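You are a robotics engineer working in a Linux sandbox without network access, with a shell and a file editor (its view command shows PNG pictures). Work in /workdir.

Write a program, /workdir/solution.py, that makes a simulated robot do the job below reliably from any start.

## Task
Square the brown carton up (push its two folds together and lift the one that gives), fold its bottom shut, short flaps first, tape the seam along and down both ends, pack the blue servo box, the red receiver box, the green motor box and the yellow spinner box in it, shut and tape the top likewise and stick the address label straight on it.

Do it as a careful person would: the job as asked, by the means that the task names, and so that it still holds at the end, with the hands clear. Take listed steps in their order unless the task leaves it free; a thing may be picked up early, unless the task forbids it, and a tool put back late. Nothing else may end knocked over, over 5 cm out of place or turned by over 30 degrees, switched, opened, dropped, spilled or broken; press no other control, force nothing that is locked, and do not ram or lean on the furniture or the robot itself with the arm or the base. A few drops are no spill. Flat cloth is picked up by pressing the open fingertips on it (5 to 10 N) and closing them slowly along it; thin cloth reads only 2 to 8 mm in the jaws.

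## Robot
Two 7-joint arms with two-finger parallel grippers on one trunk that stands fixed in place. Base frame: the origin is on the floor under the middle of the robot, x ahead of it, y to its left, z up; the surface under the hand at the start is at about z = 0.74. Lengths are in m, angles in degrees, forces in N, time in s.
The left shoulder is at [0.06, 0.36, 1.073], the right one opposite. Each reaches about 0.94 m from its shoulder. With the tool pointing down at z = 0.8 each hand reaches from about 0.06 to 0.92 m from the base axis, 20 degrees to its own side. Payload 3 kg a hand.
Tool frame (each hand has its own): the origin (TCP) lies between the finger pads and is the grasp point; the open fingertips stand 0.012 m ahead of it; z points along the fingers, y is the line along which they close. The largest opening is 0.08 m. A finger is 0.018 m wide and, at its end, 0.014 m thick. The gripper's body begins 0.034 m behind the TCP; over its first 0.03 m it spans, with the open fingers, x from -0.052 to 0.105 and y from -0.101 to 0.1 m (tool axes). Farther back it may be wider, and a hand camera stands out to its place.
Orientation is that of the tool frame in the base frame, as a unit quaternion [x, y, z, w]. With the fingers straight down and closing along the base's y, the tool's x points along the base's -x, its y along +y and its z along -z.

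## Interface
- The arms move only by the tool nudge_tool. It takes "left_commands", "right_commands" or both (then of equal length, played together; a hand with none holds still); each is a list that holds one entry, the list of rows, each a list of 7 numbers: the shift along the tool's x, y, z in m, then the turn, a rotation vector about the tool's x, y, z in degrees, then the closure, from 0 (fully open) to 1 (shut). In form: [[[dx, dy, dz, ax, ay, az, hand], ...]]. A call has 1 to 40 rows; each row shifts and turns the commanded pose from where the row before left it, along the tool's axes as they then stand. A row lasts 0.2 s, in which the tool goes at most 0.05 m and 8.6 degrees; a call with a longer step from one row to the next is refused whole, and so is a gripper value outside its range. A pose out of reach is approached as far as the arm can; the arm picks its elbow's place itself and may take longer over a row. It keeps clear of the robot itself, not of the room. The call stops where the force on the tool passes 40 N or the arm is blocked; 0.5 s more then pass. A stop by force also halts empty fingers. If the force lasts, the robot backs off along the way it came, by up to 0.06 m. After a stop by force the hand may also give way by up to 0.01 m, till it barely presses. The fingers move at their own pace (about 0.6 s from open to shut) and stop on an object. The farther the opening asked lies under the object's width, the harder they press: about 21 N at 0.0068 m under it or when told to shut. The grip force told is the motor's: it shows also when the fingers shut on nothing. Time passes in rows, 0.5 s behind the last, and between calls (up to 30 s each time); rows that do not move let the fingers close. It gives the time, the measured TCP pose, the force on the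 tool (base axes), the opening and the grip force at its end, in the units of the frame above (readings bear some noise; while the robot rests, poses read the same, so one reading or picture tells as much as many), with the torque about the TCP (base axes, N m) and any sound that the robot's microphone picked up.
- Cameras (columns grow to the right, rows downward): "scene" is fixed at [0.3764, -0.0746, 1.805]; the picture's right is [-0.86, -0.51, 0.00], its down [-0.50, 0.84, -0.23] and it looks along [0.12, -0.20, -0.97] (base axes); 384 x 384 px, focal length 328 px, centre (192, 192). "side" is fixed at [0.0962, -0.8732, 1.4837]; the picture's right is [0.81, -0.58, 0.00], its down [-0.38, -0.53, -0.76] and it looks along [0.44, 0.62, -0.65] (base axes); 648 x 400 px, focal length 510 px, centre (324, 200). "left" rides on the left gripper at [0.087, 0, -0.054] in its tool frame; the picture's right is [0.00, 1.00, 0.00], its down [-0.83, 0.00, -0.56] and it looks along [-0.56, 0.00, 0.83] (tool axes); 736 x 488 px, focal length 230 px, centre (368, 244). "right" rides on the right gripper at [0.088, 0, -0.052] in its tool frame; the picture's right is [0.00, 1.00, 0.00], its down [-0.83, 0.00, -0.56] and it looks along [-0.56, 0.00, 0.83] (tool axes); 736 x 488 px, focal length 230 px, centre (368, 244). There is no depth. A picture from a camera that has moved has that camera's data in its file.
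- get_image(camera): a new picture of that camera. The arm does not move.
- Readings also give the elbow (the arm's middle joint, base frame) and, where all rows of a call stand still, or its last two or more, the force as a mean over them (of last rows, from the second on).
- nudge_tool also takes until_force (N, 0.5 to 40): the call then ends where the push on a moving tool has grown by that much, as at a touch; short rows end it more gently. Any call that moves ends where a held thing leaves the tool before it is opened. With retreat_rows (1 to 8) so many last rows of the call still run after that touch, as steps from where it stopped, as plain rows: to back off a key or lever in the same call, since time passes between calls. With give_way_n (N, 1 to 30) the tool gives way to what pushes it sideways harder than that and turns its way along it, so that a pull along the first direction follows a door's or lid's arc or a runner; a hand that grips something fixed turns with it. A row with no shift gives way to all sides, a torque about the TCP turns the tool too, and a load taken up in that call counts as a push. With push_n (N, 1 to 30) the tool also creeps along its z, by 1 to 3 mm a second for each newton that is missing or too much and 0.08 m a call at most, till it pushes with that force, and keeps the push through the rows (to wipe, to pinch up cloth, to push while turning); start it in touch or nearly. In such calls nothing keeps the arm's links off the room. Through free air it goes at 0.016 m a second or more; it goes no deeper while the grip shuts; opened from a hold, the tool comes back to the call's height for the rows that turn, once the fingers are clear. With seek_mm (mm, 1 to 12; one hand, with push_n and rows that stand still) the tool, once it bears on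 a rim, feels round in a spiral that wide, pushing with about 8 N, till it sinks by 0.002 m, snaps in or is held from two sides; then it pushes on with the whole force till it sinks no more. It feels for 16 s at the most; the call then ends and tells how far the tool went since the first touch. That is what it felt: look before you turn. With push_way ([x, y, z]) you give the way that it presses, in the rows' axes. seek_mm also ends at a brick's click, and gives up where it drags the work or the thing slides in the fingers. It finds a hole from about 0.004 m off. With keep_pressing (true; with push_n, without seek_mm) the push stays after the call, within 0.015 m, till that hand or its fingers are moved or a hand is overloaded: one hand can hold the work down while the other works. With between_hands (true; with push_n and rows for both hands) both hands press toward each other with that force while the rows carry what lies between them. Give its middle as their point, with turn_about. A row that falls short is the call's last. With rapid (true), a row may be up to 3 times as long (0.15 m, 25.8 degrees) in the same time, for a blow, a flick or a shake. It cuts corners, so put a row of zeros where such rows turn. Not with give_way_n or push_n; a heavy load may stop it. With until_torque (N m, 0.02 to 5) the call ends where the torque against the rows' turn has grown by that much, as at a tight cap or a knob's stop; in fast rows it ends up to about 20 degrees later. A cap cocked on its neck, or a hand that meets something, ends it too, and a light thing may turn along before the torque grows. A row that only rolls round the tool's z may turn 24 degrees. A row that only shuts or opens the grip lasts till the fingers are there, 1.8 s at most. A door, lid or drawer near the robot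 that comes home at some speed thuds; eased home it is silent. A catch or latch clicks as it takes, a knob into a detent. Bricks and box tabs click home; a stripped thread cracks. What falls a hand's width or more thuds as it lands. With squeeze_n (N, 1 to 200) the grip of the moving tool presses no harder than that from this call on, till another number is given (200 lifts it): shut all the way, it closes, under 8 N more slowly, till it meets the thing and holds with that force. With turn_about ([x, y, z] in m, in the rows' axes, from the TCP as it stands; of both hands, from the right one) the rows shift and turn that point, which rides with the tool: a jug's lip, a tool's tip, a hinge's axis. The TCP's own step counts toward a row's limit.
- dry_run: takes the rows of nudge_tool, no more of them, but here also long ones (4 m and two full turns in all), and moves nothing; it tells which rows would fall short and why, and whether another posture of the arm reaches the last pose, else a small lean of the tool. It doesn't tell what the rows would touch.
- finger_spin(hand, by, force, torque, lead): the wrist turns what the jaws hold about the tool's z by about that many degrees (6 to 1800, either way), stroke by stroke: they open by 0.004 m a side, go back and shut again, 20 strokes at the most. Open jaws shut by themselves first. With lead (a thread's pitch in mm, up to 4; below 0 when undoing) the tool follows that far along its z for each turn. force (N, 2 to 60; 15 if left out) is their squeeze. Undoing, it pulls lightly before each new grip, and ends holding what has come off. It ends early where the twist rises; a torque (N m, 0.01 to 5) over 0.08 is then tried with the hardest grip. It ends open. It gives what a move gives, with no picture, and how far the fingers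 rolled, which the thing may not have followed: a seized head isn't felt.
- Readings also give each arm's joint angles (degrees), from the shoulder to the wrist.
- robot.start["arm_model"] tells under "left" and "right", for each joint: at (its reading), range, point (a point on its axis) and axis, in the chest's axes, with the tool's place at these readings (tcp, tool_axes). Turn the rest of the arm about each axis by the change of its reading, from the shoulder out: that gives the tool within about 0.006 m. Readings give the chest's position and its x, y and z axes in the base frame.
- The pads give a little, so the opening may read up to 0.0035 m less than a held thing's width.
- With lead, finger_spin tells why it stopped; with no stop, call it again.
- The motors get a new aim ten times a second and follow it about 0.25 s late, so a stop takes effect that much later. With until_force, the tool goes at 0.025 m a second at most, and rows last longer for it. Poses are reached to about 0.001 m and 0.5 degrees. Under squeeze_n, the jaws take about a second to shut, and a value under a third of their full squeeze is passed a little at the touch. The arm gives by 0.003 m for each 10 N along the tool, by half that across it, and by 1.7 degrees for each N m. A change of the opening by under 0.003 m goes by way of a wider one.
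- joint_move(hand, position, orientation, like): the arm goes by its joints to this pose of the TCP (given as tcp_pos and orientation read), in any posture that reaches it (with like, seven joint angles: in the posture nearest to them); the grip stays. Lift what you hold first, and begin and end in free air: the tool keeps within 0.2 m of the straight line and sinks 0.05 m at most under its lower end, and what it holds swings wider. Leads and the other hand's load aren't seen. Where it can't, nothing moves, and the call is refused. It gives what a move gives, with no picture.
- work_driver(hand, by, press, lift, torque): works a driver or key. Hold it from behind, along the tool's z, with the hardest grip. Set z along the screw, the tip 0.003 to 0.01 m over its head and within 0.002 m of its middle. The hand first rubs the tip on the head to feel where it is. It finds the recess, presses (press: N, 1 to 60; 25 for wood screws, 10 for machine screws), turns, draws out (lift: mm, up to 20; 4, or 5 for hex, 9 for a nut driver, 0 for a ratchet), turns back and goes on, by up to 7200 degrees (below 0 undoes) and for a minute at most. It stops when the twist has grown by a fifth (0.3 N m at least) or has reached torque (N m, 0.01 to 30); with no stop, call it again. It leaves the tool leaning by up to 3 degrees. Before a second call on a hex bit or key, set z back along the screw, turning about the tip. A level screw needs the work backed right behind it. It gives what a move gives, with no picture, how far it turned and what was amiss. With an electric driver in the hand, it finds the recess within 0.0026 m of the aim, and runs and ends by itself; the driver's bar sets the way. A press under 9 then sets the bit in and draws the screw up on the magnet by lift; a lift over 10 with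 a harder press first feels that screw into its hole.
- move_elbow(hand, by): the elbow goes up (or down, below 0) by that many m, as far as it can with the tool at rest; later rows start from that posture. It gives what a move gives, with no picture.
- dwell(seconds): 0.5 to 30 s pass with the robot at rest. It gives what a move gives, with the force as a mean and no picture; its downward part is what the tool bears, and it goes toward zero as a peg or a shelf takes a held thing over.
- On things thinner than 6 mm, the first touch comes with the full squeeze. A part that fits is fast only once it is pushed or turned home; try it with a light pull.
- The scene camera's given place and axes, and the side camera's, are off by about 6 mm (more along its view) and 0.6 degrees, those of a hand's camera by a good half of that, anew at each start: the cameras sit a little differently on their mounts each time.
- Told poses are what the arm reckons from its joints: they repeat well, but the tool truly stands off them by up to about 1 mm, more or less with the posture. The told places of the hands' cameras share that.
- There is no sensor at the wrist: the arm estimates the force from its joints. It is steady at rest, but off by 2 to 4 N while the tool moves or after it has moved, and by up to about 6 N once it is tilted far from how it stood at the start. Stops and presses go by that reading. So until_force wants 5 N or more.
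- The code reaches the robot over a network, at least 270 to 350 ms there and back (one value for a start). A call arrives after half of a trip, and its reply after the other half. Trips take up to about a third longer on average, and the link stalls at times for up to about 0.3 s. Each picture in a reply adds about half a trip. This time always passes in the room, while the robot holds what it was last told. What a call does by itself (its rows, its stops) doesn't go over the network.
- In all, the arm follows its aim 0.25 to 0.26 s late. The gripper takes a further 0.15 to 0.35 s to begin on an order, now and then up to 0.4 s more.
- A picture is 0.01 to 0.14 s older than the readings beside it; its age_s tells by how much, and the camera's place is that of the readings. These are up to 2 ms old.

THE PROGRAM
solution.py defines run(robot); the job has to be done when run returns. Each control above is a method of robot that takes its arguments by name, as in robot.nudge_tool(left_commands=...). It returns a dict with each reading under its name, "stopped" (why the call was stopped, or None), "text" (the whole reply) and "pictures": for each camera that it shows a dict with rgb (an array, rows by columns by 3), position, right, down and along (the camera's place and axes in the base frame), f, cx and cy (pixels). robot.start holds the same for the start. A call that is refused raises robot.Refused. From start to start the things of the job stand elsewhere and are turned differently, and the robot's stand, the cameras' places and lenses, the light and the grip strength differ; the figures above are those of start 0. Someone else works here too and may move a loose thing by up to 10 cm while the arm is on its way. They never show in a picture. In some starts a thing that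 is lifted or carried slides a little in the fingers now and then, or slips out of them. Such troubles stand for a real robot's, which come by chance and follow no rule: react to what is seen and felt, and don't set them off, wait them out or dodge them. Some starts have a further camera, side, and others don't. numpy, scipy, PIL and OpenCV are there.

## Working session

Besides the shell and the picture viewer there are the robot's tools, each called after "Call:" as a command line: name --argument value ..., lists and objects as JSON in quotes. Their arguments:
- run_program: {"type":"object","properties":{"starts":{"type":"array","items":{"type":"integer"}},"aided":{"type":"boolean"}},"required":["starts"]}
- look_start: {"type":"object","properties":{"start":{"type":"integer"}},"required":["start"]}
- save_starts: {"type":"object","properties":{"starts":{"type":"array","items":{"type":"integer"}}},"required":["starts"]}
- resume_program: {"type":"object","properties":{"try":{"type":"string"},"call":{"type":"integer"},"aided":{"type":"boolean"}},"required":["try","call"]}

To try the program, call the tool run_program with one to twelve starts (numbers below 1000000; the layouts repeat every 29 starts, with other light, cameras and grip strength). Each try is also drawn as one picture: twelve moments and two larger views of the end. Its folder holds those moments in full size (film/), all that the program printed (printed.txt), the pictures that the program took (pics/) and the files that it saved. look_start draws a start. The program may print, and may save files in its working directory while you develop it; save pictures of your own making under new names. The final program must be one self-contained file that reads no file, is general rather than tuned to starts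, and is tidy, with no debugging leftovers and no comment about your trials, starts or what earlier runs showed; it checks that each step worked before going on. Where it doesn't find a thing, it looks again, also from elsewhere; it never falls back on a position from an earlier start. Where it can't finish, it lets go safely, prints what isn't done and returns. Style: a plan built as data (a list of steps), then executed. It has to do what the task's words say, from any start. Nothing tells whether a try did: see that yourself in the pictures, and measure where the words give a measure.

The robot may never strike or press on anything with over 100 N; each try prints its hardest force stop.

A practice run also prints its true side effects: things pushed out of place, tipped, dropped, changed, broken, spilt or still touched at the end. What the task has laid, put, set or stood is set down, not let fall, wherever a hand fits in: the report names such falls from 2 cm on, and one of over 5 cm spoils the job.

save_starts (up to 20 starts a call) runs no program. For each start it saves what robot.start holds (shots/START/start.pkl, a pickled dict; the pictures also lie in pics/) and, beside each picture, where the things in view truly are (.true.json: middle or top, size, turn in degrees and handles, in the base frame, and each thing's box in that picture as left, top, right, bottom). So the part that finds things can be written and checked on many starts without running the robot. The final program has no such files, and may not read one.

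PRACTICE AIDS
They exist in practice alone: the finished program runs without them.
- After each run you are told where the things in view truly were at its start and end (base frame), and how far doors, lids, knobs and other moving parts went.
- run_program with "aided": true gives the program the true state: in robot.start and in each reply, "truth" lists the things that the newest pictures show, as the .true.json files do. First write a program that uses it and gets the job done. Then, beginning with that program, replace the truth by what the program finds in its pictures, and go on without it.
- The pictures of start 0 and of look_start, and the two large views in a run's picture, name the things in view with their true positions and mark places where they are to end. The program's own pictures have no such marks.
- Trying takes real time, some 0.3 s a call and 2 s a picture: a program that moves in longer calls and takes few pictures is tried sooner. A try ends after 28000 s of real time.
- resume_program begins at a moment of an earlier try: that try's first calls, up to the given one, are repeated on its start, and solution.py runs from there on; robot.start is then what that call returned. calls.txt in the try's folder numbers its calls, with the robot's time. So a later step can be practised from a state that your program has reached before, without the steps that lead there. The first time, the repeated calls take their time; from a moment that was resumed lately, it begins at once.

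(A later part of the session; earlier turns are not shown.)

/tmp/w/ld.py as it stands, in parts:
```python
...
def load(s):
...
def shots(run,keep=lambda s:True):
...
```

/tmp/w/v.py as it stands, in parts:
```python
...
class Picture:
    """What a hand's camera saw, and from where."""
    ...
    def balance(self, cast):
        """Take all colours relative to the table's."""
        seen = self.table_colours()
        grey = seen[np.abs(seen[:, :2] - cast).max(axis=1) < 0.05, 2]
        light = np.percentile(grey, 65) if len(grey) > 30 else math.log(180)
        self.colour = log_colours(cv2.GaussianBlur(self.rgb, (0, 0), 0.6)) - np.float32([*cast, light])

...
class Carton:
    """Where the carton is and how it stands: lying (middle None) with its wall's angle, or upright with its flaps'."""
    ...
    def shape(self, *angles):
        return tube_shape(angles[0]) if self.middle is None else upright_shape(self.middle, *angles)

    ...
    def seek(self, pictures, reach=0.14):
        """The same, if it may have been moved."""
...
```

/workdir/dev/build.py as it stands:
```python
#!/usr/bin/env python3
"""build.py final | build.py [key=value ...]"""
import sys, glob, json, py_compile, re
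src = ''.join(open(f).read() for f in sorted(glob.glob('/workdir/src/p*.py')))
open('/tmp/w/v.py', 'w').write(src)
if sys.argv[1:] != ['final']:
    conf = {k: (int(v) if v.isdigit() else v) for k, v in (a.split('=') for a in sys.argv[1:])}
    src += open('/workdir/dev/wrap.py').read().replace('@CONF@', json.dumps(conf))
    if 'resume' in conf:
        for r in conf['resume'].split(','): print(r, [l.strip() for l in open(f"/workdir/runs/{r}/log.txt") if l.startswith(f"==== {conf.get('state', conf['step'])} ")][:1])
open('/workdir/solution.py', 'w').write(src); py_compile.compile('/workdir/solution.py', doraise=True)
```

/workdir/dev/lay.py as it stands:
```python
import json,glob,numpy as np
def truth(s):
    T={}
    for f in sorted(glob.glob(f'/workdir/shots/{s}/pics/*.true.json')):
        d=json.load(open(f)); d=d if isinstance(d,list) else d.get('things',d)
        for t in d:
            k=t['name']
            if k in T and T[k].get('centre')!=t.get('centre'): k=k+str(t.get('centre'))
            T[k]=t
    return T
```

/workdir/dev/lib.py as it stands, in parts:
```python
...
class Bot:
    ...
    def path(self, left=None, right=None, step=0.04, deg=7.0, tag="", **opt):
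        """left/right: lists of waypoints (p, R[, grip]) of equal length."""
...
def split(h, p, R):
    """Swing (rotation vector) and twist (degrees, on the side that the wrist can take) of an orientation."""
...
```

View /workdir/runs/098_start195/film.png

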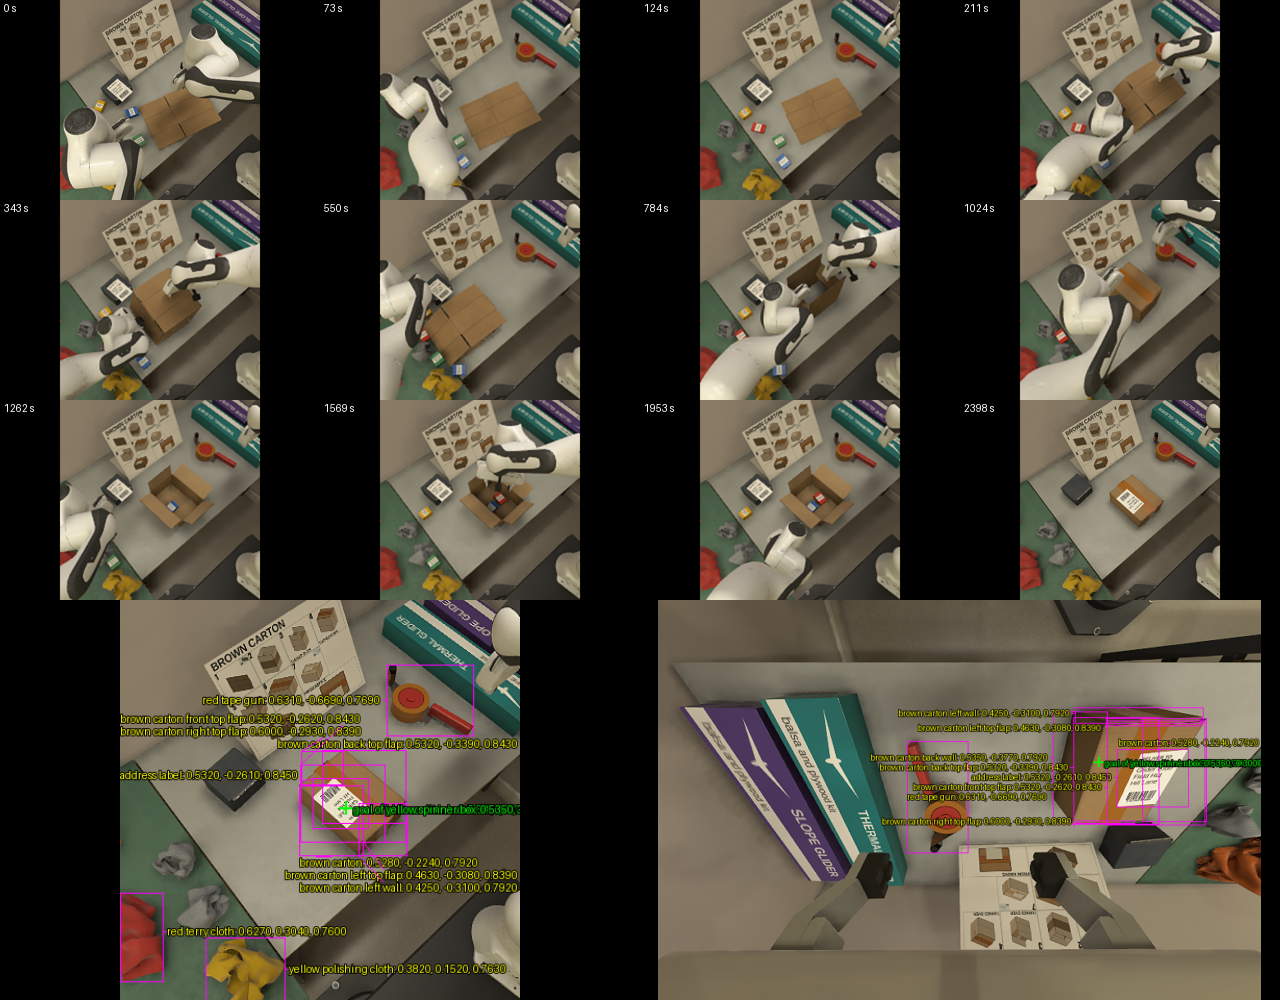

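```bash
cd /workdir/runs/098_start195; ls film; ls pics | sed -n 1,120p | tr '\n' ' '; cat /tmp/w/m2.py; cat /workdir/dev/wrap.py
```

```text
00_0s.png
01_73s.png
02_124s.png
03_211s.png
04_343s.png
05_550s.png
06_784s.png
07_1024s.png
08_1262s.png
09_1569s.png
10_1953s.png
11_2398s.png
000_left.json 000_left.png 000_right.json 000_right.png 000_scene.json 000_scene.png 000_side.json 000_side.png 002_left.json 002_left.png 003_right.json 003_right.png 006_left.json 006_left.png 007_right.json 007_right.png 009_left.json 009_left.png 010_right.json 010_right.png 013_left.json 013_left.png 014_right.json 014_right.png 017_right.json 017_right.png 019_right.json 019_right.png 031_right.json 031_right.png 037_left.json 037_left.png 039_left.json 039_left.png 051_left.json 051_left.png 054_left.json 054_left.png 055_right.json 055_right.png 058_right.json 058_right.png 074_left.json 074_left.png 075_right.json 075_right.png 077_left.json 077_left.png 078_right.json 078_right.png 081_left.json 081_left.png 082_right.json 082_right.png 085_left.json 085_left.png 086_right.json 086_right.png 088_left.json 088_left.png 089_right.json 089_right.png 092_left.json 092_left.png 093_right.json 093_right.png 095_right.json 095_right.png 103_left.json 103_left.png 104_right.json 104_right.png 107_left.json 107_left.png 108_right.json 108_right.png 119_left.json 119_left.png 120_right.json 120_right.png 123_left.json 123_left.png 124_right.json 124_right.png 136_left.json 136_left.png 137_right.json 137_right.png 147_left.json 147_left.png 148_right.json 148_right.png 151_left.json 151_left.png 152_right.json 152_right.png 154_left.json 154_left.png 155_right.json 155_right.png 157_left.json 157_left.png 158_right.json 158_right.png 160_left.json 160_left.png 161_right.json 161_right.png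 164_left.json 164_left.png 165_right.json 165_right.png 167_left.json 167_left.png 168_right.json 168_right.png 180_left.json 180_left.png 181_right.json 181_right.png import sys,pickle,glob,cv2,numpy as np
# m2.py cols scale run:start:n[:x0,y0,x1,y1] ...
cols=int(sys.argv[1]); sc=float(sys.argv[2]); ims=[]; C={}
for a in sys.argv[3:]:
    r,s,n,*crop=a.split(':'); d=glob.glob(f'/workdir/runs/{r}_start{s}')+glob.glob(f'/workdir/runs/{r}_start{s}_*'); d=d[0]
    if d not in C: C[d]=pickle.load(open(d+'/shots.pkl','rb'))
    x=next(x for x in C[d]['shots'] if x['n']==int(n)); raw=x['shot']['rgb']; raw=np.fromfile(d+'/shots.bin',np.uint8,raw[1],offset=raw[0]) if isinstance(raw,tuple) else raw; im=cv2.imdecode(raw,cv2.IMREAD_COLOR)[...,::-1].copy()
    if crop: x0,y0,x1,y1=map(int,crop[0].split(',')); im=im[y0:y1,x0:x1]
    im=cv2.resize(im,None,fx=sc,fy=sc,interpolation=cv2.INTER_AREA if sc<1 else cv2.INTER_CUBIC)
    cv2.putText(im,f'{s}:{n}',(5,18),0,0.6,(255,0,255),2); ims.append(im)
while len(ims)%cols: ims.append(ims[0]*0)
cv2.imwrite('/tmp/w/o.png',np.vstack([np.hstack(ims[i:i+cols]) for i in range(0,len(ims),cols)]))


# ================================================================ development wrapper
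import pickle, sys, os, time, json
CONF = json.loads('@CONF@')
BIN = open('shots.bin', 'wb')
LOG = open('log.txt', 'w', buffering=1)
def log(*a): print(*a, file=LOG)
def mm(v, k=1000, d=0): return ",".join(f"{x*k:.{d}f}" for x in v)
def thing(T, name): return next((t for t in T or [] if t['name'] == name), None)

SEEN = {}
def brief(T):
    out = ''
    for s, key in brief_all(T):
        if SEEN.get(key) != s.replace('-0 ', '0 '): out += s
        SEEN[key] = s.replace('-0 ', '0 ')
    return out

def brief_all(T):
    for t in sorted(T or [], key=lambda t: t['name']):
        n = t['name']; s = ''
        if n == 'brown carton': s += f"C[{mm(t['centre'])} y{t['yaw']:.0f} t{t['tilt']}] "
        elif n.startswith('brown carton') and 'now' in t:
            w = n.split()[2:]; s += w[0][0].upper() + w[1][0] + f"={t['now']:.0f} "
        elif 'centre' in t and (n.endswith(' box') or 'gun' in n or 'label' in n):
            s += f"{'gun' if 'gun' in n else n[:3]}[{mm(t['centre'])} y{t.get('yaw', 0):.0f} t{t.get('tilt')}] "
        yield s, n

class Spy:
    def __init__(self, robot):
        self.robot, self.start, self.Refused, self.n, self.truth, self.last = robot, robot.start, robot.Refused, 0, robot.start.get('truth'), robot.start
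        self.shots, self.peak = [], 0
    def __getattr__(self, name):
        def call(**k):
            self.n += 1
            r = getattr(self.robot, name)(**k)
            self.truth = r.get('truth', self.truth)
            who = next((f.f_code.co_name + ':' + str(f.f_lineno) for f in frames() if isinstance(f.f_locals.get('self'), Job) and f.f_code.co_name not in ('reach', 'carry', 'look_from', 'park', 'lay')), '')
            s = f"[{self.n}] {name[:5]} {who}"
            if name == 'get_image':
                shot = r['pictures'][k['camera']]; png = cv2.imencode('.png', np.asarray(shot['rgb'], np.uint8), [cv2.IMWRITE_PNG_COMPRESSION, 1])[1].tobytes()
                shot = {**shot, 'rgb': (BIN.tell(), len(png))}; BIN.write(png)
                self.shots.append(dict(n=self.n, hand=k['camera'], shot=shot, who=who, truth=r.get('truth'), reading={a: b for a, b in self.last.items() if a not in ('pictures', 'truth', 'arm_model', 'text')}))
            elif 'clock' in r:
                self.last = r
                s += f" t{r['clock']:.0f}"
                for h in HANDS:
                    if name != 'nudge_tool' or h + '_commands' in k:
                        s += f" |{h[0].upper()} {mm(r[h+'_tcp_pos'])} F{mm(r[h+'_contact_force'],1)} w{r[h+'_width']*1000:.1f} q{mm(r[h+'_joint angles'],1)}"
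                    self.peak = max(self.peak, np.linalg.norm(r[h + '_contact_force']))
                if r['stopped']: s += ' STOP ' + str(r['stopped'])
                s += ''.join(' <' + l + '>' for l in r['text'].split('\n') if 'heard' in l or 'out of reach' in l)
            t = brief(r.get('truth'))
            if t or name != 'get_image': log(s + (' ## ' + t if t else ''))
            return r
        return call

def frames():
    f = sys._getframe(1)
    while f: yield f; f = f.f_back

def true_carton(T, like):
    f = thing(T, 'brown carton')
    if not f: return None
    if like.middle is None:
        w = thing(T, 'brown carton left wall') or thing(T, 'brown carton right wall')
        b = thing(T, 'brown carton back wall')
        angle = w['now'] if w and 'left' in w['name'] else 180 - b['now'] if b else like.angles[0]
        return Carton((*f['centre'][:2], wrap(f['yaw'] + 90)), None, [angle])
    other = thing(T, 'brown carton back wall') or thing(T, 'brown carton inside')
    if not other: return None
    a = turn(Z, f['yaw']) @ Y
    c = (vec(*f['centre']) + other['centre']) / 2 if 'centre' in other else vec(*f['centre']) + a * np.sign(a @ (vec(*other['top']) - f['centre'])) * WIDTH
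    site = vec(c[0], c[1], like.site[2] + wrap(f['yaw'] - like.site[2], 180))
    angles = like.angles.copy()
    for t in T:
        if t['name'].startswith('brown carton') and t['name'].endswith('flap') and t['pivot'][2] > c[2]:
            d = turn(Z, site[2]).T @ (vec(*t['pivot']) - c)
            angles[int(d[0] > 0) if abs(d[0]) > abs(d[1]) else 2 + int(d[1] > 0)] = t['now']
    return Carton(site, like.middle, angles)

def pack_obj(o):
    if isinstance(o, (Carton, Box, Gun, Feeder, Bench)): return ('@', type(o).__name__, {k: pack_obj(v) for k, v in vars(o).items()})
    return {k: pack_obj(v) for k, v in o.items()} if isinstance(o, dict) else o
def unpack_obj(o):
    if isinstance(o, tuple) and len(o) == 3 and isinstance(o[0], str) and o[0] == '@':
        x = object.__new__(globals()[o[1]]); vars(x).update({k: unpack_obj(v) for k, v in o[2].items()}); return x
    return {k: unpack_obj(v) for k, v in o.items()} if isinstance(o, dict) else o

def dump_state(job):
    return dict(n=job.arms.robot.n, opening=job.arms.opening, aim=job.arms.aim, mounts=job.eyes.mounts, casts=job.eyes.casts,
                job=pack_obj({k: v for k, v in vars(job).items() if k not in ('arms', 'eyes', 'stages', 'put_down', 'crease_heights')}))

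def load_state(job, S):
    job.arms.robot.n = S['n']; job.arms.opening, job.arms.aim = S['opening'], S['aim']
    job.eyes.mounts, job.eyes.casts = S['mounts'], S['casts']
    if 'job' in S:
        vars(job).update(unpack_obj(S['job'])); vars(job.bench).setdefault('misses', []); g = job.bench.gun; job.bench.gun = g if hasattr(g, 'lie') else Gun(g.site); return
    job.carton = Carton(**S['carton']); b = S['bench']
    job.bench = Bench(b['front'], b['mat'], b['leaflet']); job.bench.gun = Gun(b['gun']); job.bench.feeder = Feeder(b['feeder'])
    job.bench.boxes = {k: Box(**v) for k, v in b['boxes'].items()}; job.sites = S['rest']['sites']
    job.packed = {k: Box((0, 0, 0), BOXES[k]) for k in S['rest']['packed']}

_see, _stock, _seek, _fit, _cover, _attempt = Job.see_carton, Job.take_stock, Carton.seek, fit, tape_cover, attempt
def fit(*a, **k):
    v, q = _fit(*a, **k); f = sys._getframe(1)
    if isinstance(f.f_locals.get('self'), Job) or sys._getframe(2).f_code.co_name in ('confirm_carton', 'take_label', 'press_label'):
        log(f"   FIT {a[1]} {mm(v[:2])} {v[2]:.1f} q{q:.2f} d {mm(v[:2]-a[3][:2])} {v[2]-a[3][2]:.1f}")
    return v, q
_slide = Eyes.slide_of
def slide_of(self, *a, **k):
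    v, q = _slide(self, *a, **k); log(f"   SLIDE {a[1]} {mm(v[:2],1000,1)} {v[2]:.1f} q{q:.2f}"); return v, q
Eyes.slide_of = slide_of
def seek(self, *a, **k):
    c, q = _seek(self, *a, **k); seek.q = q; return c, q
def tape_cover(*a):
    r = _cover(*a); log('   TAPE', np.round(r, 2)); return r
def see(job):
    spy, belief = job.arms.robot, pickle.loads(pickle.dumps(vars(job.carton)))
    try: return _see(job)
    finally:
        c = job.carton; t = true_carton(spy.truth, c)
        spy.shots[-1]['belief'] = belief; spy.shots[-1]['true'] = t and dict(vars(t))
        s = f"   SEE {mm(c.site[:2])} y{c.site[2]:.1f} a{mm(c.angles,1)} sk{c.skew:.0f} q{getattr(seek, 'q', 0):.2f}"
        if t:
            e = c.site - t.site; s += f" err {mm(e[:2],1000,1)} y{e[2]:.1f} true {mm(t.angles,1)}" + (' BAD' if np.abs(e * (1, 1, 0.0015)).max() > 0.0035 else '')
        log(s)
def stock(job):
    _stock(job); b = job.bench; f = lambda v: f"{mm(v[:2])},{v[2]:.0f}"
    log(f"   STOCK front {b.front:.3f} mat {b.mat:.3f} leaflet {b.leaflet:.3f} carton {f(job.carton.site)} gun {f(b.gun.site)} {np.round(b.gun.lie,3)} feeder {f(b.feeder.site)}",
        *(f"{k}{'*' * (k in job.packed)} {f(v.site)} h{v.size[2]*1000:.0f} z{v.base*1000:.0f}" for k, v in {**b.boxes, **job.packed}.items()))
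Job.see_carton, Job.take_stock, Carton.seek = see, stock, seek
PLAN[0] = PLAN[0]._replace(action=stock)
ATTEMPTS = CONF.get('attempts', ATTEMPTS)
_run, _Job = run, Job

def run(robot):
    global attempt, Job, PLAN
    spy = Spy(robot); job = _Job(spy); first = CONF.get('step', 0); names = [s.name for s in PLAN]
    if CONF.get('resume'):
        states = [pickle.load(open(f"/workdir/runs/{r}/state{CONF.get('state', first)}.pkl", 'rb')) for r in CONF['resume'].split(',')]
        load_state(job, min(states, key=lambda S: sum(np.linalg.norm(S['aim'][h][0] - job.arms.pose(h)[0]) for h in HANDS)))
    if CONF.get('recover'):
        job.gun_home = job.bench.gun if CONF['recover'] == 'gun' else None; job.sought = CONF.get('sought')
        job.arms.aim = {h: job.arms.pose(h) for h in HANDS}; job.arms.opening = {h: job.arms.width(h) for h in HANDS}
        job.carton.angles[2:] = CONF.get('flaps', job.carton.angles[2]); job.recover()
    PLAN = [s._replace(back=min(s.back, i)) for i, s in enumerate(PLAN[first:CONF.get('last', 99) + 1])]
    def attempt(robot, name, action, *arguments):
        index = names.index(name) if name in names else 99
        if index < 99 and not os.path.exists(f'state{index}.pkl'): pickle.dump(dump_state(job), open(f'state{index}.pkl', 'wb'))
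        log(f"==== {index} {name} after call {spy.n} cpu {time.process_time():.0f}"); spy.peak = 0
        def logged(*a):
            try: action(*a)
            except Exception as e: log('   TROUBLE', repr(e)[:150]); raise
        ok = _attempt(robot, name, logged, *arguments)
        log(f"   peak {spy.peak:.0f}", {k: np.round(v, 3).tolist() for k, v in job.sites.items()} if index == 1 else '')
        return ok
    _Job.__new__ = lambda *a: job; _Job.__init__ = lambda *a: None
    try: _run(spy)
    finally:
        pickle.dump(dump_state(job), open(f'state{first + len(PLAN)}.pkl', 'wb'))
        BIN.close()
        pickle.dump(dict(shots=spy.shots, mounts=job.eyes.mounts, casts=job.eyes.casts), open('shots.pkl', 'wb'))
```

```bash
cd /workdir/runs/098_start195; cat > /tmp/w/m3.py <<'E'
import sys,cv2,numpy as np
cols=int(sys.argv[1]); sc=float(sys.argv[2]); ims=[]
for a in sys.argv[3:]:
    im=cv2.imread(a); im=cv2.resize(im,(int(736*sc),int(488*sc)),interpolation=cv2.INTER_AREA) if im.shape[1]==736 else cv2.resize(im,(int(488*sc*im.shape[1]/im.shape[0]),int(488*sc)),interpolation=cv2.INTER_CUBIC)
    pad=np.zeros((int(488*sc),int(736*sc),3),np.uint8); w=min(im.shape[1],pad.shape[1]); pad[:,:w]=im[:,:w]
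    cv2.putText(pad,a.split('start')[-1].replace('/pics','').replace('/film',''),(5,18),0,0.6,(255,0,255),2); ims.append(pad)
while len(ims)%cols: ims.append(ims[0]*0)
cv2.imwrite('/tmp/w/o.png',np.vstack([np.hstack(ims[i:i+cols]) for i in range(0,len(ims),cols)]))
E
python3 /tmp/w/m3.py 3 0.7 pics/058_right.png pics/074_left.png pics/075_right.png pics/095_right.png pics/103_left.png pics/104_right.png pics/119_left.png pics/120_right.png pics/123_left.png pics/124_right.png pics/136_left.png pics/137_right.png; cat pics/058_right.json
```

```text
{"position": [0.3943, -0.2633, 0.8827], "right": [0.2518, 0.9678, -0.003], "down": [0.8015, -0.2068, 0.561], "along": [0.5423, -0.1436, -0.8278], "f": 229.6, "cx": 368.0, "cy": 244.0, "age_s": 0.048}
```

View /tmp/w/o.png

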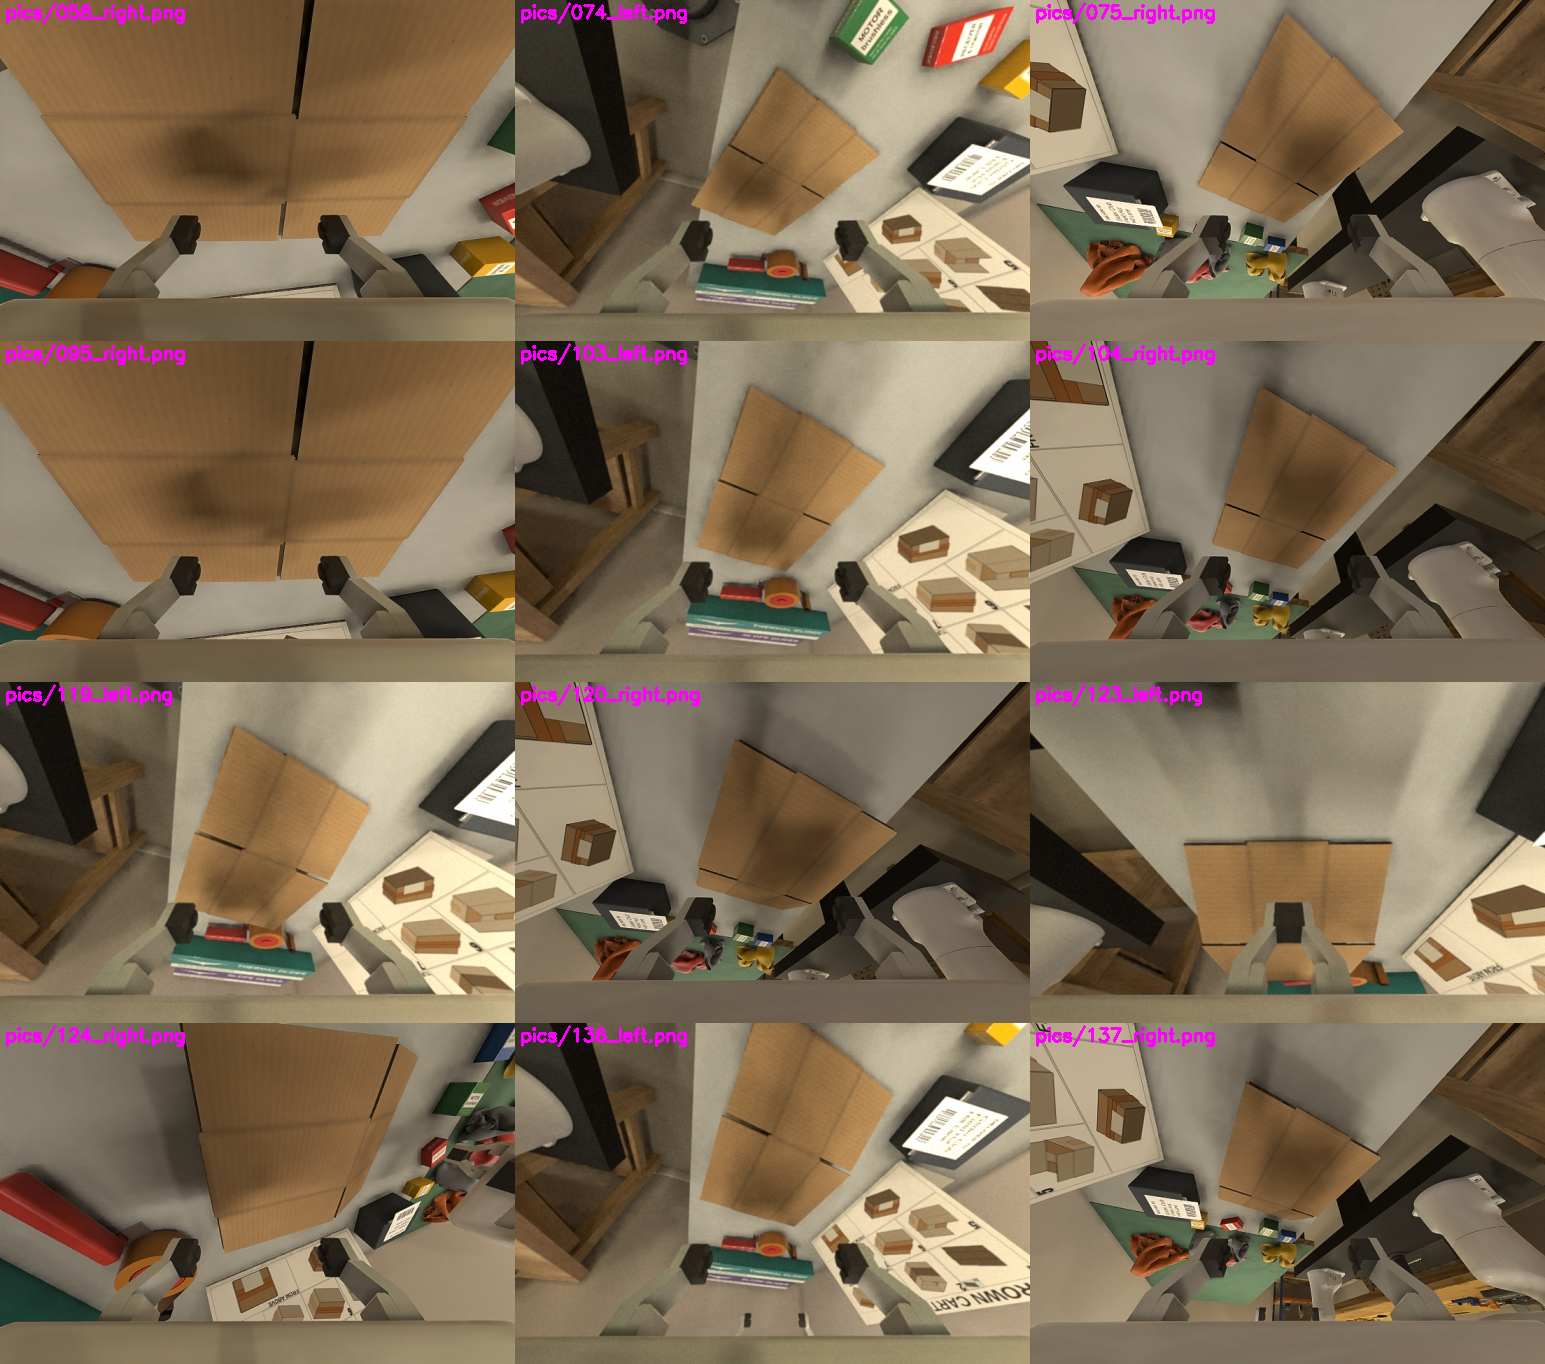

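```bash
cd /workdir; dev/build.py attempts=2 last=4
```

```text
(no output)
```

Call:
run_program --starts '[195]' --aided true

```text
start 195: the program ran to its end; ended at 206 s after 79 calls; force stops 0; side effects: none; picture: runs/099_start195/film.png
truly, at the start (base frame, m): brown carton middle [0.497, -0.212, 0.742], turned -104.0 degrees; blue servo box middle [0.637, -0.096, 0.754], turned -17.0 degrees; brown carton inside top [0.453, -0.201, 0.818], turned -104.0 degrees; red receiver box middle [0.615, 0.005, 0.752], turned 126.0 degrees; green motor box middle [0.492, -0.033, 0.76], turned 83.0 degrees; yellow spinner box middle [0.771, 0.012, 0.758], turned -148.0 degrees; address label middle [0.756, -0.114, 0.815], turned -82.0 degrees; brown carton back wall middle [0.46, -0.357, 0.751], turned to 178.0 degrees (shut 90.0, open 0.0); brown carton back top flap middle [0.546, -0.379, 0.751], turned to 0.0 degrees (shut 90.0, open 0.0); brown carton right wall middle [0.452, -0.387, 0.744], turned to 2.0 degrees (shut 90.0, open 0.0); brown carton right top flap middle [0.535, -0.407, 0.744], turned to -0.0 degrees (shut 90.0, open 0.0); grey sock middle [0.561, 0.13, 0.769], its own corners (two of the hem, then the upper outer ends) [[0.535, 0.095, 0.745], [0.59, 0.147, 0.749], [0.548, 0.166, 0.75], [0.593, 0.171, 0.75]], the middle of its top edge [0.559, 0.091, 0.775], 21% lying open; brown carton back bottom flap middle [0.374, -0.335, 0.751], turned to 0.0 degrees (shut 90.0, open 0.0); brown carton right bottom flap middle [0.37, -0.366, 0.744], turned to -0.0 degrees (shut 90.0, open 0.0); brown carton front top flap middle [0.583, -0.234, 0.742], turned to 0.0 degrees (shut 90.0, open 0.0); yellow polishing cloth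 middle [0.383, 0.151, 0.763], its own corners [[0.462, 0.175, 0.743], [0.442, 0.101, 0.75], [0.401, 0.096, 0.741], [0.357, 0.234, 0.742]], 22% lying open
truly, at the end (base frame, m): brown carton middle [0.529, -0.306, 0.742], turned -95.0 degrees; blue servo box middle [0.408, 0.011, 0.754], turned -90.0 degrees; brown carton inside top [0.485, -0.303, 0.818], turned -95.0 degrees; red receiver box middle [0.615, 0.005, 0.752], turned 126.0 degrees; green motor box middle [0.492, -0.033, 0.76], turned 83.0 degrees; yellow spinner box middle [0.72, 0.014, 0.758], turned 180.0 degrees; address label middle [0.756, -0.114, 0.815], turned -82.0 degrees; brown carton back bottom flap middle [0.44, -0.302, 0.895], turned to 0.0 degrees (shut 90.0, open 0.0); brown carton back top flap middle [0.617, -0.316, 0.895], turned to 0.0 degrees (shut 90.0, open 0.0); brown carton back wall middle [0.529, -0.309, 0.895], turned to 91.3 degrees (shut 90.0, open 0.0); brown carton left bottom flap middle [0.453, -0.194, 0.819], turned to 0.0 degrees (shut 90.0, open 0.0); brown carton right top flap middle [0.605, -0.421, 0.818], turned to 0.0 degrees (shut 90.0, open 0.0); brown carton left wall middle [0.537, -0.201, 0.819], turned to 88.7 degrees (shut 90.0, open 0.0); brown carton right wall middle [0.52, -0.414, 0.819], turned to 88.7 degrees (shut 90.0, open 0.0); brown carton right bottom flap middle [0.436, -0.407, 0.818], turned to -0.0 degrees (shut 90.0, open 0.0); brown carton left top flap middle [0.622, -0.208, 0.819], turned to 0.0 degrees (shut 90.0, open 0.0)
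truly, parts that move: brown carton back wall turns from 90 (shut) to 0 (open) degrees: 178 at the start, 45 to 178 on the way, 91.3 at the end; brown carton back top flap turns from 90 (shut) to 0 (open) degrees: 0 at the start, 0 to 0 on the way, 0 at the end; brown carton right wall turns from 90 (shut) to 0 (open) degrees: 2 at the start, 2 to 135 on the way, 88.7 at the end; brown carton right top flap turns from 90 (shut) to 0 (open) degrees: -0 at the start, -0 to -0 on the way, 0 at the end; brown carton back bottom flap turns from 90 (shut) to 0 (open) degrees: 0 at the start, 0 to 0 on the way, 0 at the end; brown carton right bottom flap turns from 90 (shut) to 0 (open) degrees: -0 at the start, -0 to -0 on the way, -0 at the end; brown carton front top flap turns from 90 (shut) to 0 (open) degrees: 0 at the start, 0 to 0.1 on the way, 0.1 at the end; brown carton left wall turns from 90 (shut) to 0 (open) degrees: 2 at the start, 2 to 135 on the way, 88.7 at the end
The carton is packed, taped and labelled.
```

```bash
cd /workdir; cp /tmp/w/final_098.py solution.py; sed -n '/==== 2/,$p' runs/099_start195/log.txt | sed 's/ q[-0-9,]* / /g; s/ q[-0-9,]*$//' | cut -c1-260; cat /tmp/w/ld.py
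```

```text
==== 2 bring the flat carton into reach after call 40 cpu 23
[41] nudge see_carton:1515 t96 |L 432,-172,964 F-1,-2,0 w79.8 |R 525,-404,964 F0,1,-0 w79.6
   SEE 496,-213 y-14.0 a2 sk0 q0.84 err -0.8,-0.5 y-0.0 true 2
[44] nudge slide_carton:1661 t102 |L 349,351,1099 F0,-2,-0 w79.8 |R 479,-286,829 F1,-1,-0 w79.6
   FIT card 490,-203 -14.1 q0.86 d -6,9 -0.0
[46] nudge slide_carton:1663 t104 |R 478,-286,775 F0,-1,0 w79.6 ## Rb=-0 
[47] nudge slide_carton:1664 t106 |R 479,-286,765 F-5,-4,26 w79.8
[48] nudge slide_carton:1665 t110 |R 525,-372,765 F-3,7,22 w79.2 ## C[531,-296,742 y-95 t0] 
[49] nudge slide_carton:1666 t111 |R 524,-375,786 F0,0,-1 w79.6 ## C[530,-298,742 y-95 t0] 
[50] nudge see_carton:1515 t116 |L 477,-258,963 F-0,-0,1 w79.8 |R 570,-490,964 F1,-1,-2 w79.6
   SEE 530,-298 y-4.9 a3 sk0 q0.90 err 0.2,-0.4 y0.1 true 2
   peak 26 
==== 3 push its folds together and lift the one that gives after call 52 cpu 28
[53] nudge take_folds:1675 t128 |L 540,-171,854 F-0,-2,2 w0.0 |R 509,-535,875 F1,0,-2 w79.6
   FIT card 530,-300 -4.9 q0.65 d -0,-2 0.0
[56] nudge take_folds:1677 t132 |L 541,-172,762 F1,-1,0 w0.0 |R 510,-535,783 F0,0,-0 w79.6
[57] nudge take_folds:1678 t134 |L 540,-184,754 F-1,3,3 w0.0 |R 511,-519,775 F1,-4,-1 w80.0
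[58] nudge open_carton:1692 t137 |L 543,-185,754 F-1,24,7 w0.0 |R 512,-517,792 F-1,-23,1 w80.1 ## C[532,-299,742 y-96 t0] Bw=171 Lw=9 Rw=9 
[59] nudge open_carton:1693 t141 |L 541,-182,754 F1,4,1 w0.0 |R 514,-491,857 F0,-4,0 w80.0 ## C[531,-298,743 y-95 t0] Bw=145 Lw=35 Rw=35 
[60] nudge open_carton:1696 t146 |L 540,-181,758 F1,1,0 w0.0 |R 521,-406,915 F1,-3,2 w79.9 ## C[530,-300,747 y-95 t3] Bw=101 Lw=79 Rw=79 
[61] dwell open_carton:1697 t150 |L 540,-181,758 F2,1,-0 w0.0 |R 521,-406,915 F1,-3,2 w79.9 ## Bw=100 Lw=80 Rw=80 
[62] nudge open_carton:1699 t154 |L 541,-171,754 F1,-2,-1 w0.0 |R 511,-519,830 F2,1,-0 w79.6 ## C[530,-299,742 y-95 t0] Bw=156 Lw=24 Rw=24 
[63] nudge see_carton:1515 t159 |L 477,-257,964 F0,-2,1 w80.0 |R 570,-489,963 F-0,0,-1 w79.6
   SEE 529,-300 y-4.7 a25 sk0 q0.68 err -0.6,-0.8 y0.3 true 24
   peak 25 
==== 4 square it up after call 65 cpu 28
[66] nudge take_folds:1675 t166 |L 540,-172,854 F-0,-1,2 w0.0 |R 510,-524,913 F1,0,-1 w79.6
   FIT card 530,-301 -4.9 q0.65 d 0,-2 -0.2
[69] nudge take_folds:1677 t169 |L 541,-173,763 F-0,-2,2 w0.0 |R 511,-523,823 F1,-1,-1 w79.6
[70] nudge take_folds:1678 t172 |L 538,-186,754 F-0,1,1 w0.0 |R 513,-506,814 F1,-1,-1 w79.8 ## C[530,-301,742 y-95 t0] 
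[71] nudge square_up:1711 t178 |L 540,-182,760 F4,2,1 w0.0 |R 521,-404,894 F2,-2,-1 w80.0 ## C[529,-302,744 y-94 t1] Bw=103 Lw=77 Rw=77 
[72] nudge square_up:1712 t180 |R 523,-387,895 F-0,-6,11 w80.0 ## C[529,-313,742 y-94 t0] Bw=89 Lw=91 Rw=91 
[73] nudge square_up:1713 t184 |L 550,-43,959 F1,-1,0 w0.0
[74] nudge square_up:1714 t190 |R 528,-311,851 F-0,-2,6 w79.8 ## C[528,-316,742 y-94 t0] Bw=45 Lw=135 Rw=135 
[75] dwell square_up:1715 t194 |L 550,-43,959 F2,0,2 w0.0 |R 528,-311,851 F-0,-2,6 w79.8
[76] nudge square_up:1717 t198 |R 520,-408,962 F2,-1,-1 w79.6 ## C[529,-306,742 y-95 t0] Bw=91 Lw=89 Rw=89 
[77] nudge see_carton:1515 t204 |L 484,-200,1030 F0,-0,1 w80.0 |R 572,-424,1030 F1,0,-1 w79.6
   SEE 529,-308 y-4.5 a89 sk0 q0.73 err -0.1,-1.6 y0.5 true 89
   peak 13 
from v import *
import pickle,time,sys,os
sys.path.insert(0,'/workdir/dev')
from lay import truth
np.set_printoptions(precision=3,suppress=True,linewidth=160)
GUN={0:(0.632,-0.641,7),4:(0.608,-0.72,32),25:(0.704,-0.701,-2),27:(0.566,-0.613,-5)}
FLAT={4:dict(centre=(0.534,-0.374),yaw=-77)}
def err(a,b,per=360): return np.r_[(a[:2]-b[:2])*1000,wrap(a[2]-b[2],per)]
def load(s):
    S=pickle.load(open(f'/workdir/runs/048_start{s}/survey.pkl','rb'))
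    P=[Picture(o['hand'],o['shot'],0.08,np.zeros(6)) for o in S]
    f=f'm{s}.pkl'
    if not os.path.exists(f): pickle.dump(calibrate(P),open(f,'wb'))
    m=pickle.load(open(f,'rb')); P=[Picture(o['hand'],o['shot'],0.08,m[o['hand']]) for o in S]
    for h in HANDS:
        Q=[p for p in P if p.hand==h]
        for p in Q: p.correct(m[h])
        c=table_cast(Q)
        for p in Q: p.balance(c)
    return P,truth(s)
def draw(p,models,free=True):
    im=p.rgb.astype(np.uint8).copy()
    if free: im[(p.free-cv2.erode(p.free,np.ones((3,3))))>0]=(0,255,255)
    for m in models:
        _,_,pts=outline(p,m,3)
        for u,v in pts: im[int(round(v)),int(round(u))]=(255,0,255)
    return im
def shots(run,keep=lambda s:True):
    import glob
    run=run.replace(':','_start'); d=(glob.glob(f'/workdir/runs/{run}')+glob.glob(f'/workdir/runs/{run}*'))[0]
    D=pickle.load(open(d+'/shots.pkl','rb')); out=[]
    for s in filter(keep,D['shots']):
        raw=s['shot']['rgb']
        if isinstance(raw,tuple): raw=np.fromfile(d+'/shots.bin',np.uint8,raw[1],offset=raw[0])
        sh={**s['shot'],'rgb':cv2.imdecode(raw,cv2.IMREAD_COLOR)}
        p=Picture(s['hand'],sh,s['reading'][s['hand']+'_width'],D['mounts'][s['hand']]); p.balance(D['casts'][s['hand']]); p.meta=s; out.append(p)
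    return out
def thing(T,name): return next((t for t in T or [] if t['name'].startswith(name)),None)
```

```bash
cd /tmp/w; cat > t195.py <<'E'
from ld import *
import json
D=pickle.load(open('/workdir/runs/099_start195/shots.pkl','rb'))
def pic(n,run='098_start195',w=0.08):
    import glob
    f=glob.glob(f'/workdir/runs/{run}/pics/{n:03d}_*.png')[0]; h=f.split('_')[-1][:-4]
    sh=json.load(open(f[:-4]+'.json')); sh['rgb']=cv2.imread(f)[...,::-1]
    p=Picture(h,sh,w,D['mounts'][h]); p.balance(D['casts'][h]); return p
if __name__=='__main__':
    import glob
    print(' '.join(os.path.basename(f)[:-4] for f in sorted(glob.glob('/workdir/runs/098_start195/pics/*.png'))[50:130]))
    c=Carton((0.5,-0.21,-14),None,[2])
    for pair in [(54,55),(74,75),(92,93),(103,104),(119,120),(136,137),(151,152),(164,165)]:
        c,q=c.seek([pic(n) for n in pair]); print(pair,c.site,c.angles,round(q,2))
E
python3 t195.py; sed -n 96,260p /workdir/runs/098_start195/calls.txt | awk '{printf "%s:%s:%s ", $1,$2,substr($4,1,3)}'
```

```text
157_left 158_right 160_left 161_right 164_left 165_right 167_left 168_right 180_left 181_right 191_left 192_right 194_left 195_right 197_left 198_right 201_left 202_right 204_left 205_right 207_left 209_left 212_left 214_left 217_left 219_left 229_left 230_right 232_left 233_right 235_left 236_right 238_left 239_right 241_left 243_right 245_left 247_left 250_left 252_left 262_left 263_right 265_left 266_right 268_left 269_right 271_left 272_right 274_left 275_right 278_left 280_left 282_left 284_left 287_left 289_left 291_left 292_right 294_left 295_right 306_left 307_right 309_left 310_right 319_left 320_right 322_left 323_right 329_left 330_right 332_right 339_left 340_right 343_left 344_right 349_left 350_right 352_left 353_right 361_right
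(54, 55) [  0.496  -0.213 -14.145] [2.699] 0.86
(74, 75) [  0.51   -0.236 -13.854] [2.371] 0.81
(92, 93) [  0.51   -0.235 -13.823] [2.498] 0.83
(103, 104) [ 0.53  -0.298 -4.801] [2.516] 0.9
(119, 120) [ 0.531 -0.299 -4.848] [24.413] 0.7
(136, 137) [ 0.541 -0.202 -5.095] [27.954] 0.71
(151, 152) [ 0.542 -0.204 -5.308] [27.773] 0.81
(164, 165) [ 0.541 -0.202 -4.945] [28.522] 0.69
96:236.4:nud 97:236.7:get 98:237.2:get 99:239.3:nud 100:242.0:nud 101:248.6:nud 102:250.4:nud 103:254.0:nud 104:259.7:nud 105:263.5:dwe 106:268.5:nud 107:274.5:nud 108:274.9:get 109:275.4:get 110:277.5:nud 111:279.2:nud 112:280.8:nud 113:286.1:nud 114:287.6:joi 115:292.8:nud 116:294.4:joi 117:299.6:nud 118:299.9:get 119:300.5:get 120:305.9:nud 121:306.2:get 122:306.8:get 123:310.2:nud 124:310.5:get 125:311.0:get 126:314.4:nud 127:314.7:get 128:315.2:get 129:318.7:nud 130:319.0:get 131:319.5:get 132:324.7:nud 133:325.0:get 134:325.5:get 135:331.6:nud 136:331.9:get 137:332.4:get 138:334.5:nud 139:337.2:nud 140:343.2:nud 141:345.1:nud 142:348.6:nud 143:354.3:nud 144:358.2:dwe 145:363.3:nud 146:369.2:nud 147:369.5:get 148:370.0:get 149:372.3:nud 150:373.9:nud 151:375.6:nud 152:378.8:nud 153:380.5:joi 154:385.9:nud 155:387.0:joi 156:392.2:nud 157:392.6:get 158:393.0:get 159:398.5:nud 160:398.8:get 161:399.3:get 162:402.8:nud 163:403.1:get 164:403.6:get 165:407.1:nud 166:407.4:get 167:407.9:get 168:411.4:nud 169:411.8:get 170:412.2:get 171:419.0:nud 172:419.3:get 173:422.9:nud 174:423.2:get 175:435.0:nud 176:435.3:get 177:438.7:nud 178:439.1:get 179:459.2:nud 180:459.5:get 181:462.9:nud 182:463.2:get 183:475.6:nud 184:477.3:nud 185:478.9:nud 186:482.1:nud 187:483.2:joi 188:486.4:nud 189:487.5:joi 190:492.7:nud 191:493.0:get 192:493.6:get 193:499.0:nud 194:499.4:get 195:499.9:get 196:503.3:nud 197:503.7:get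 198:504.2:get 199:507.7:nud 200:508.0:get 201:508.5:get 202:512.0:nud 203:512.3:get 204:512.8:get 205:526.2:nud 206:526.5:get 207:530.0:nud 208:530.4:get 209:550.1:nud 210:550.4:get 211:553.7:nud 212:554.1:get 213:566.8:nud 214:568.5:nud 215:570.1:nud 216:573.4:nud 217:574.6:joi 218:577.9:nud 219:578.9:joi 220:584.1:nud 221:584.5:get 222:585.0:get 223:590.6:nud 224:590.9:get 225:591.4:get 226:594.8:nud 227:595.1:get 228:595.7:get 229:599.2:nud 230:599.5:get 231:600.0:get 232:603.4:nud 233:603.7:get 234:604.3:get 235:617.4:nud 236:617.7:get 237:621.1:nud 238:621.5:get 239:641.0:nud 240:641.3:get 241:644.7:nud 242:645.0:get 243:666.6:nud 244:667.0:get 245:670.4:nud 246:670.8:get 247:687.7:nud 248:688.1:get 249:688.6:get 250:694.7:nud 251:695.0:get 252:695.7:get 253:697.8:nud 254:700.4:nud 255:705.6:nud 256:707.5:nud 257:711.1:nud 258:716.7:nud 259:720.6:dwe 260:725.6:nud 
```

```bash
cd /workdir/runs; for r in 08[0-9] 09[0-9]; do :; done; cat 0[789]?_start*/printed.txt | grep "While" | sed 's/stopped in row [0-9]*/stopped/; s/(the readings.*//; s/; the commanded.*//; s/\(blue\|red\|green\|yellow\)[a-z ]* box/box/g' | cut -c1-130 | sort | uniq -c | sort -rn | head -40; grep -l "isn't square" */printed.txt; ls -d 0[789]?_start* | wc -l; grep -h "square_up" 09[57]_start*/log.txt | grep -E ":171[12]" | sed 's/ q[-0-9,]* / /g' | cut -c1-170 | head -44
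```

```text
     21 While trying to pack the box: the box isn't where it was
     18 While trying to bring the flat carton into reach: the flat carton didn't follow the fingers
      9 While trying to pack the box: stopped (right hand): the held thing left the tool
      8 While trying to make room: the box isn't where it was
      6 While trying to tape the top: the tape doesn't cover the seam and both ends
      6 While trying to tape the bottom: the tape gun isn't where it was
      6 While trying to find the things again: the carton isn't found
      6 While trying to find the things again: the box isn't found
      6 While trying to find the things again: right hand out of reach, approached as far as the arm can: row 1 (row 1: the arm would meet
      5 While trying to tape the bottom: the tape doesn't cover the seam and both ends
      5 While trying to tape the bottom: the hand met something at the tape gun
      5 While trying to square the carton up: stopped (right hand): the force on the tool passed its limit at 43 N 
      5 While trying to square the carton up: stopped (right hand): the force on the tool passed its limit at 42 N 
      5 While trying to pack the box: the hand met something at the box
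      4 While trying to tape the bottom: stopped (right hand): the held thing left the tool
      4 While trying to square it up: the carton isn't square
      4 While trying to fold the top's short flaps: right hand out of reach, approached as far as the arm can: row 1 (row 1: joint 2, 4 at
      3 While trying to square the carton up: stopped (right hand): the force on the tool passed its limit at 44 N 
      3 While trying to square the carton up: stopped (right hand): the force on the tool passed its limit at 41 N 
      3 While trying to spread the top's long flaps: the carton seems to have moved
      3 While trying to fold the top's short flaps: right hand out of reach, approached as far as the arm can: row 2 (row 2: joint 2, 4 at
      3 While trying to fold the top's short flaps: left hand out of reach, approached as far as the arm can: row 4 (row 4: the arm is str
      3 While trying to fold the top's short flaps: left hand out of reach, approached as far as the arm can: row 3 (row 3: the arm is str
      2 While trying to tape the bottom: the carton seems to have moved
      2 While trying to tape the bottom: the carton isn't found
      2 While trying to push its folds together and lift the one that gives: stopped (left hand): the force on the tool passed its limit a
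      2 While trying to pack the box: the carton seems to have moved
      2 While trying to pack the box: the box isn't gripped
      2 While trying to pack the box: the box doesn't stand where it was put
      2 While trying to make room: stopped (right hand): the held thing left the tool
      2 While trying to find the things again: left hand out of reach, approached as far as the arm can: row 1 (row 1: joint 4 at its end 
      2 While trying to experiment: stopped (right hand): the force on the tool passed its limit at 40 N 
      1 While trying to turn the carton over: left hand out of reach, approached as far as the arm can: row 4 (row 4: joint 1, 2 at its en
      1 While trying to tape the top: stopped (right hand): the held thing left the tool
      1 While trying to tape the top: right hand out of reach, approached as far as the arm can: row 5 (row 5: the arm would meet the robo
      1 While trying to tape the top: right hand out of reach, approached as far as the arm can: row 1 (row 1: the arm would meet the robo
      1 While trying to tape the top: left hand out of reach, approached as far as the arm can: row 2 (row 2: joint 5, 6 at its end (1 is 
      1 While trying to tape the bottom: stopped (right hand): the force on the tool passed its limit at 40 N 
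      1 While trying to stick the label on: stopped (right hand): the force on the tool passed its limit at 57 N 
      1 While trying to stick the label on: stopped (right hand): the force on the tool passed its limit at 56 N 
050_start0/printed.txt
050_start10/printed.txt
052_start10/printed.txt
057_start12/printed.txt
057_start19/printed.txt
058_start12/printed.txt
058_start22/printed.txt
058_start27/printed.txt
060_start22/printed.txt
063_start22/printed.txt
089_start110/printed.txt
091_start137/printed.txt
098_start195/printed.txt
107
[69] nudge square_up:1711 t178 |L 524,-178,760 F0,3,-0 w0.0 |R 507,-400,895 F0,-4,1 w79.8 ## C[514,-298,742 y-95 t0] Bw=102 Lw=78 Rw=78 
[70] nudge square_up:1712 t180 |R 508,-384,894 F-3,-7,14 w80.1 ## C[514,-306,742 y-95 t0] Bw=92 Lw=88 Rw=88 
[87] nudge square_up:1711 t219 |L 520,-183,760 F0,2,1 w0.0 |R 521,-406,894 F2,-2,-0 w80.0 ## C[520,-303,742 y-90 t0] Bw=103 Lw=77 Rw=77 
[88] nudge square_up:1712 t221 |R 521,-390,894 F-1,-6,12 w80.0 ## C[521,-308,742 y-90 t0] Bw=94 Lw=86 Rw=86 
[69] nudge square_up:1711 t184 |L 522,-187,760 F-0,0,4 w0.0 |R 519,-409,895 F-1,-3,-0 w80.0 ## C[520,-307,742 y-91 t0] Bw=102 Lw=78 Rw=78 
[70] nudge square_up:1712 t186 |R 520,-392,894 F-3,-7,12 w80.0 ## C[521,-317,742 y-91 t0] Bw=90 Lw=90 Rw=90 
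[82] nudge square_up:1711 t208 |L 525,-189,759 F-1,3,0 w0.0 |R 535,-411,895 F1,-6,2 w80.0 ## C[529,-309,746 y-88 t3] Bw=99 Lw=81 Rw=81 
[83] nudge square_up:1712 t210 |R 535,-395,895 F-3,-8,15 w80.0 ## C[530,-320,742 y-88 t0] Bw=90 Lw=90 Rw=90 
[56] nudge square_up:1711 t154 |L 503,-162,760 F-0,4,2 w0.0 |R 523,-383,895 F-1,-2,1 w80.0 ## C[512,-282,742 y-85 t0] Bw=102 Lw=78 Rw=78 
[57] nudge square_up:1712 t156 |R 522,-368,895 F-2,-6,13 w80.0 ## C[514,-292,742 y-85 t0] Bw=90 Lw=90 Rw=90 
[71] nudge square_up:1711 t187 |L 543,-193,760 F0,-1,-2 w0.0 |R 542,-415,895 F1,-3,-1 w80.1 ## C[543,-314,742 y-90 t0] Bw=102 Lw=78 Rw=78 
[72] nudge square_up:1712 t189 |R 544,-400,895 F-1,-6,11 w80.1 ## C[544,-321,742 y-90 t0] Bw=92 Lw=88 Rw=88 
[112] nudge square_up:1711 t278 |L 529,-188,760 F1,1,-0 w0.0 |R 530,-410,895 F-1,-3,1 w80.0 ## C[529,-309,742 y-90 t0] Bw=102 Lw=78 Rw=78 
[113] nudge square_up:1712 t280 |R 530,-394,895 F-2,-6,12 w80.0 ## C[529,-317,742 y-90 t0] Bw=91 Lw=89 Rw=89 
[56] nudge square_up:1711 t150 |L 550,-184,760 F2,4,1 w0.0 |R 516,-405,895 F-1,-2,2 w80.0 ## Bw=102 Lw=78 Rw=78 
[57] nudge square_up:1712 t152 |R 519,-388,895 F-4,-4,16 w80.0 ## C[530,-313,742 y-98 t0] Bw=90 Lw=90 Rw=90 
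[43] nudge square_up:1711 t121 |L 522,-182,760 F2,2,0 w0.0 |R 523,-404,895 F1,1,0 w80.0 ## Bw=102 Lw=78 Rw=78 
[44] nudge square_up:1712 t123 |R 524,-388,895 F-1,-6,10 w80.0 ## C[523,-308,742 y-90 t0] Bw=92 Lw=88 Rw=88 
[95] nudge square_up:1711 t249 |L 586,-189,760 F0,0,-0 w0.0 |R 553,-408,895 F-0,-2,1 w80.0 ## C[568,-307,742 y-99 t0] Bw=102 Lw=78 Rw=78 
[96] nudge square_up:1712 t251 |R 556,-392,895 F-4,-6,13 w80.0 ## C[568,-315,742 y-99 t0] Bw=91 Lw=89 Rw=89 
```

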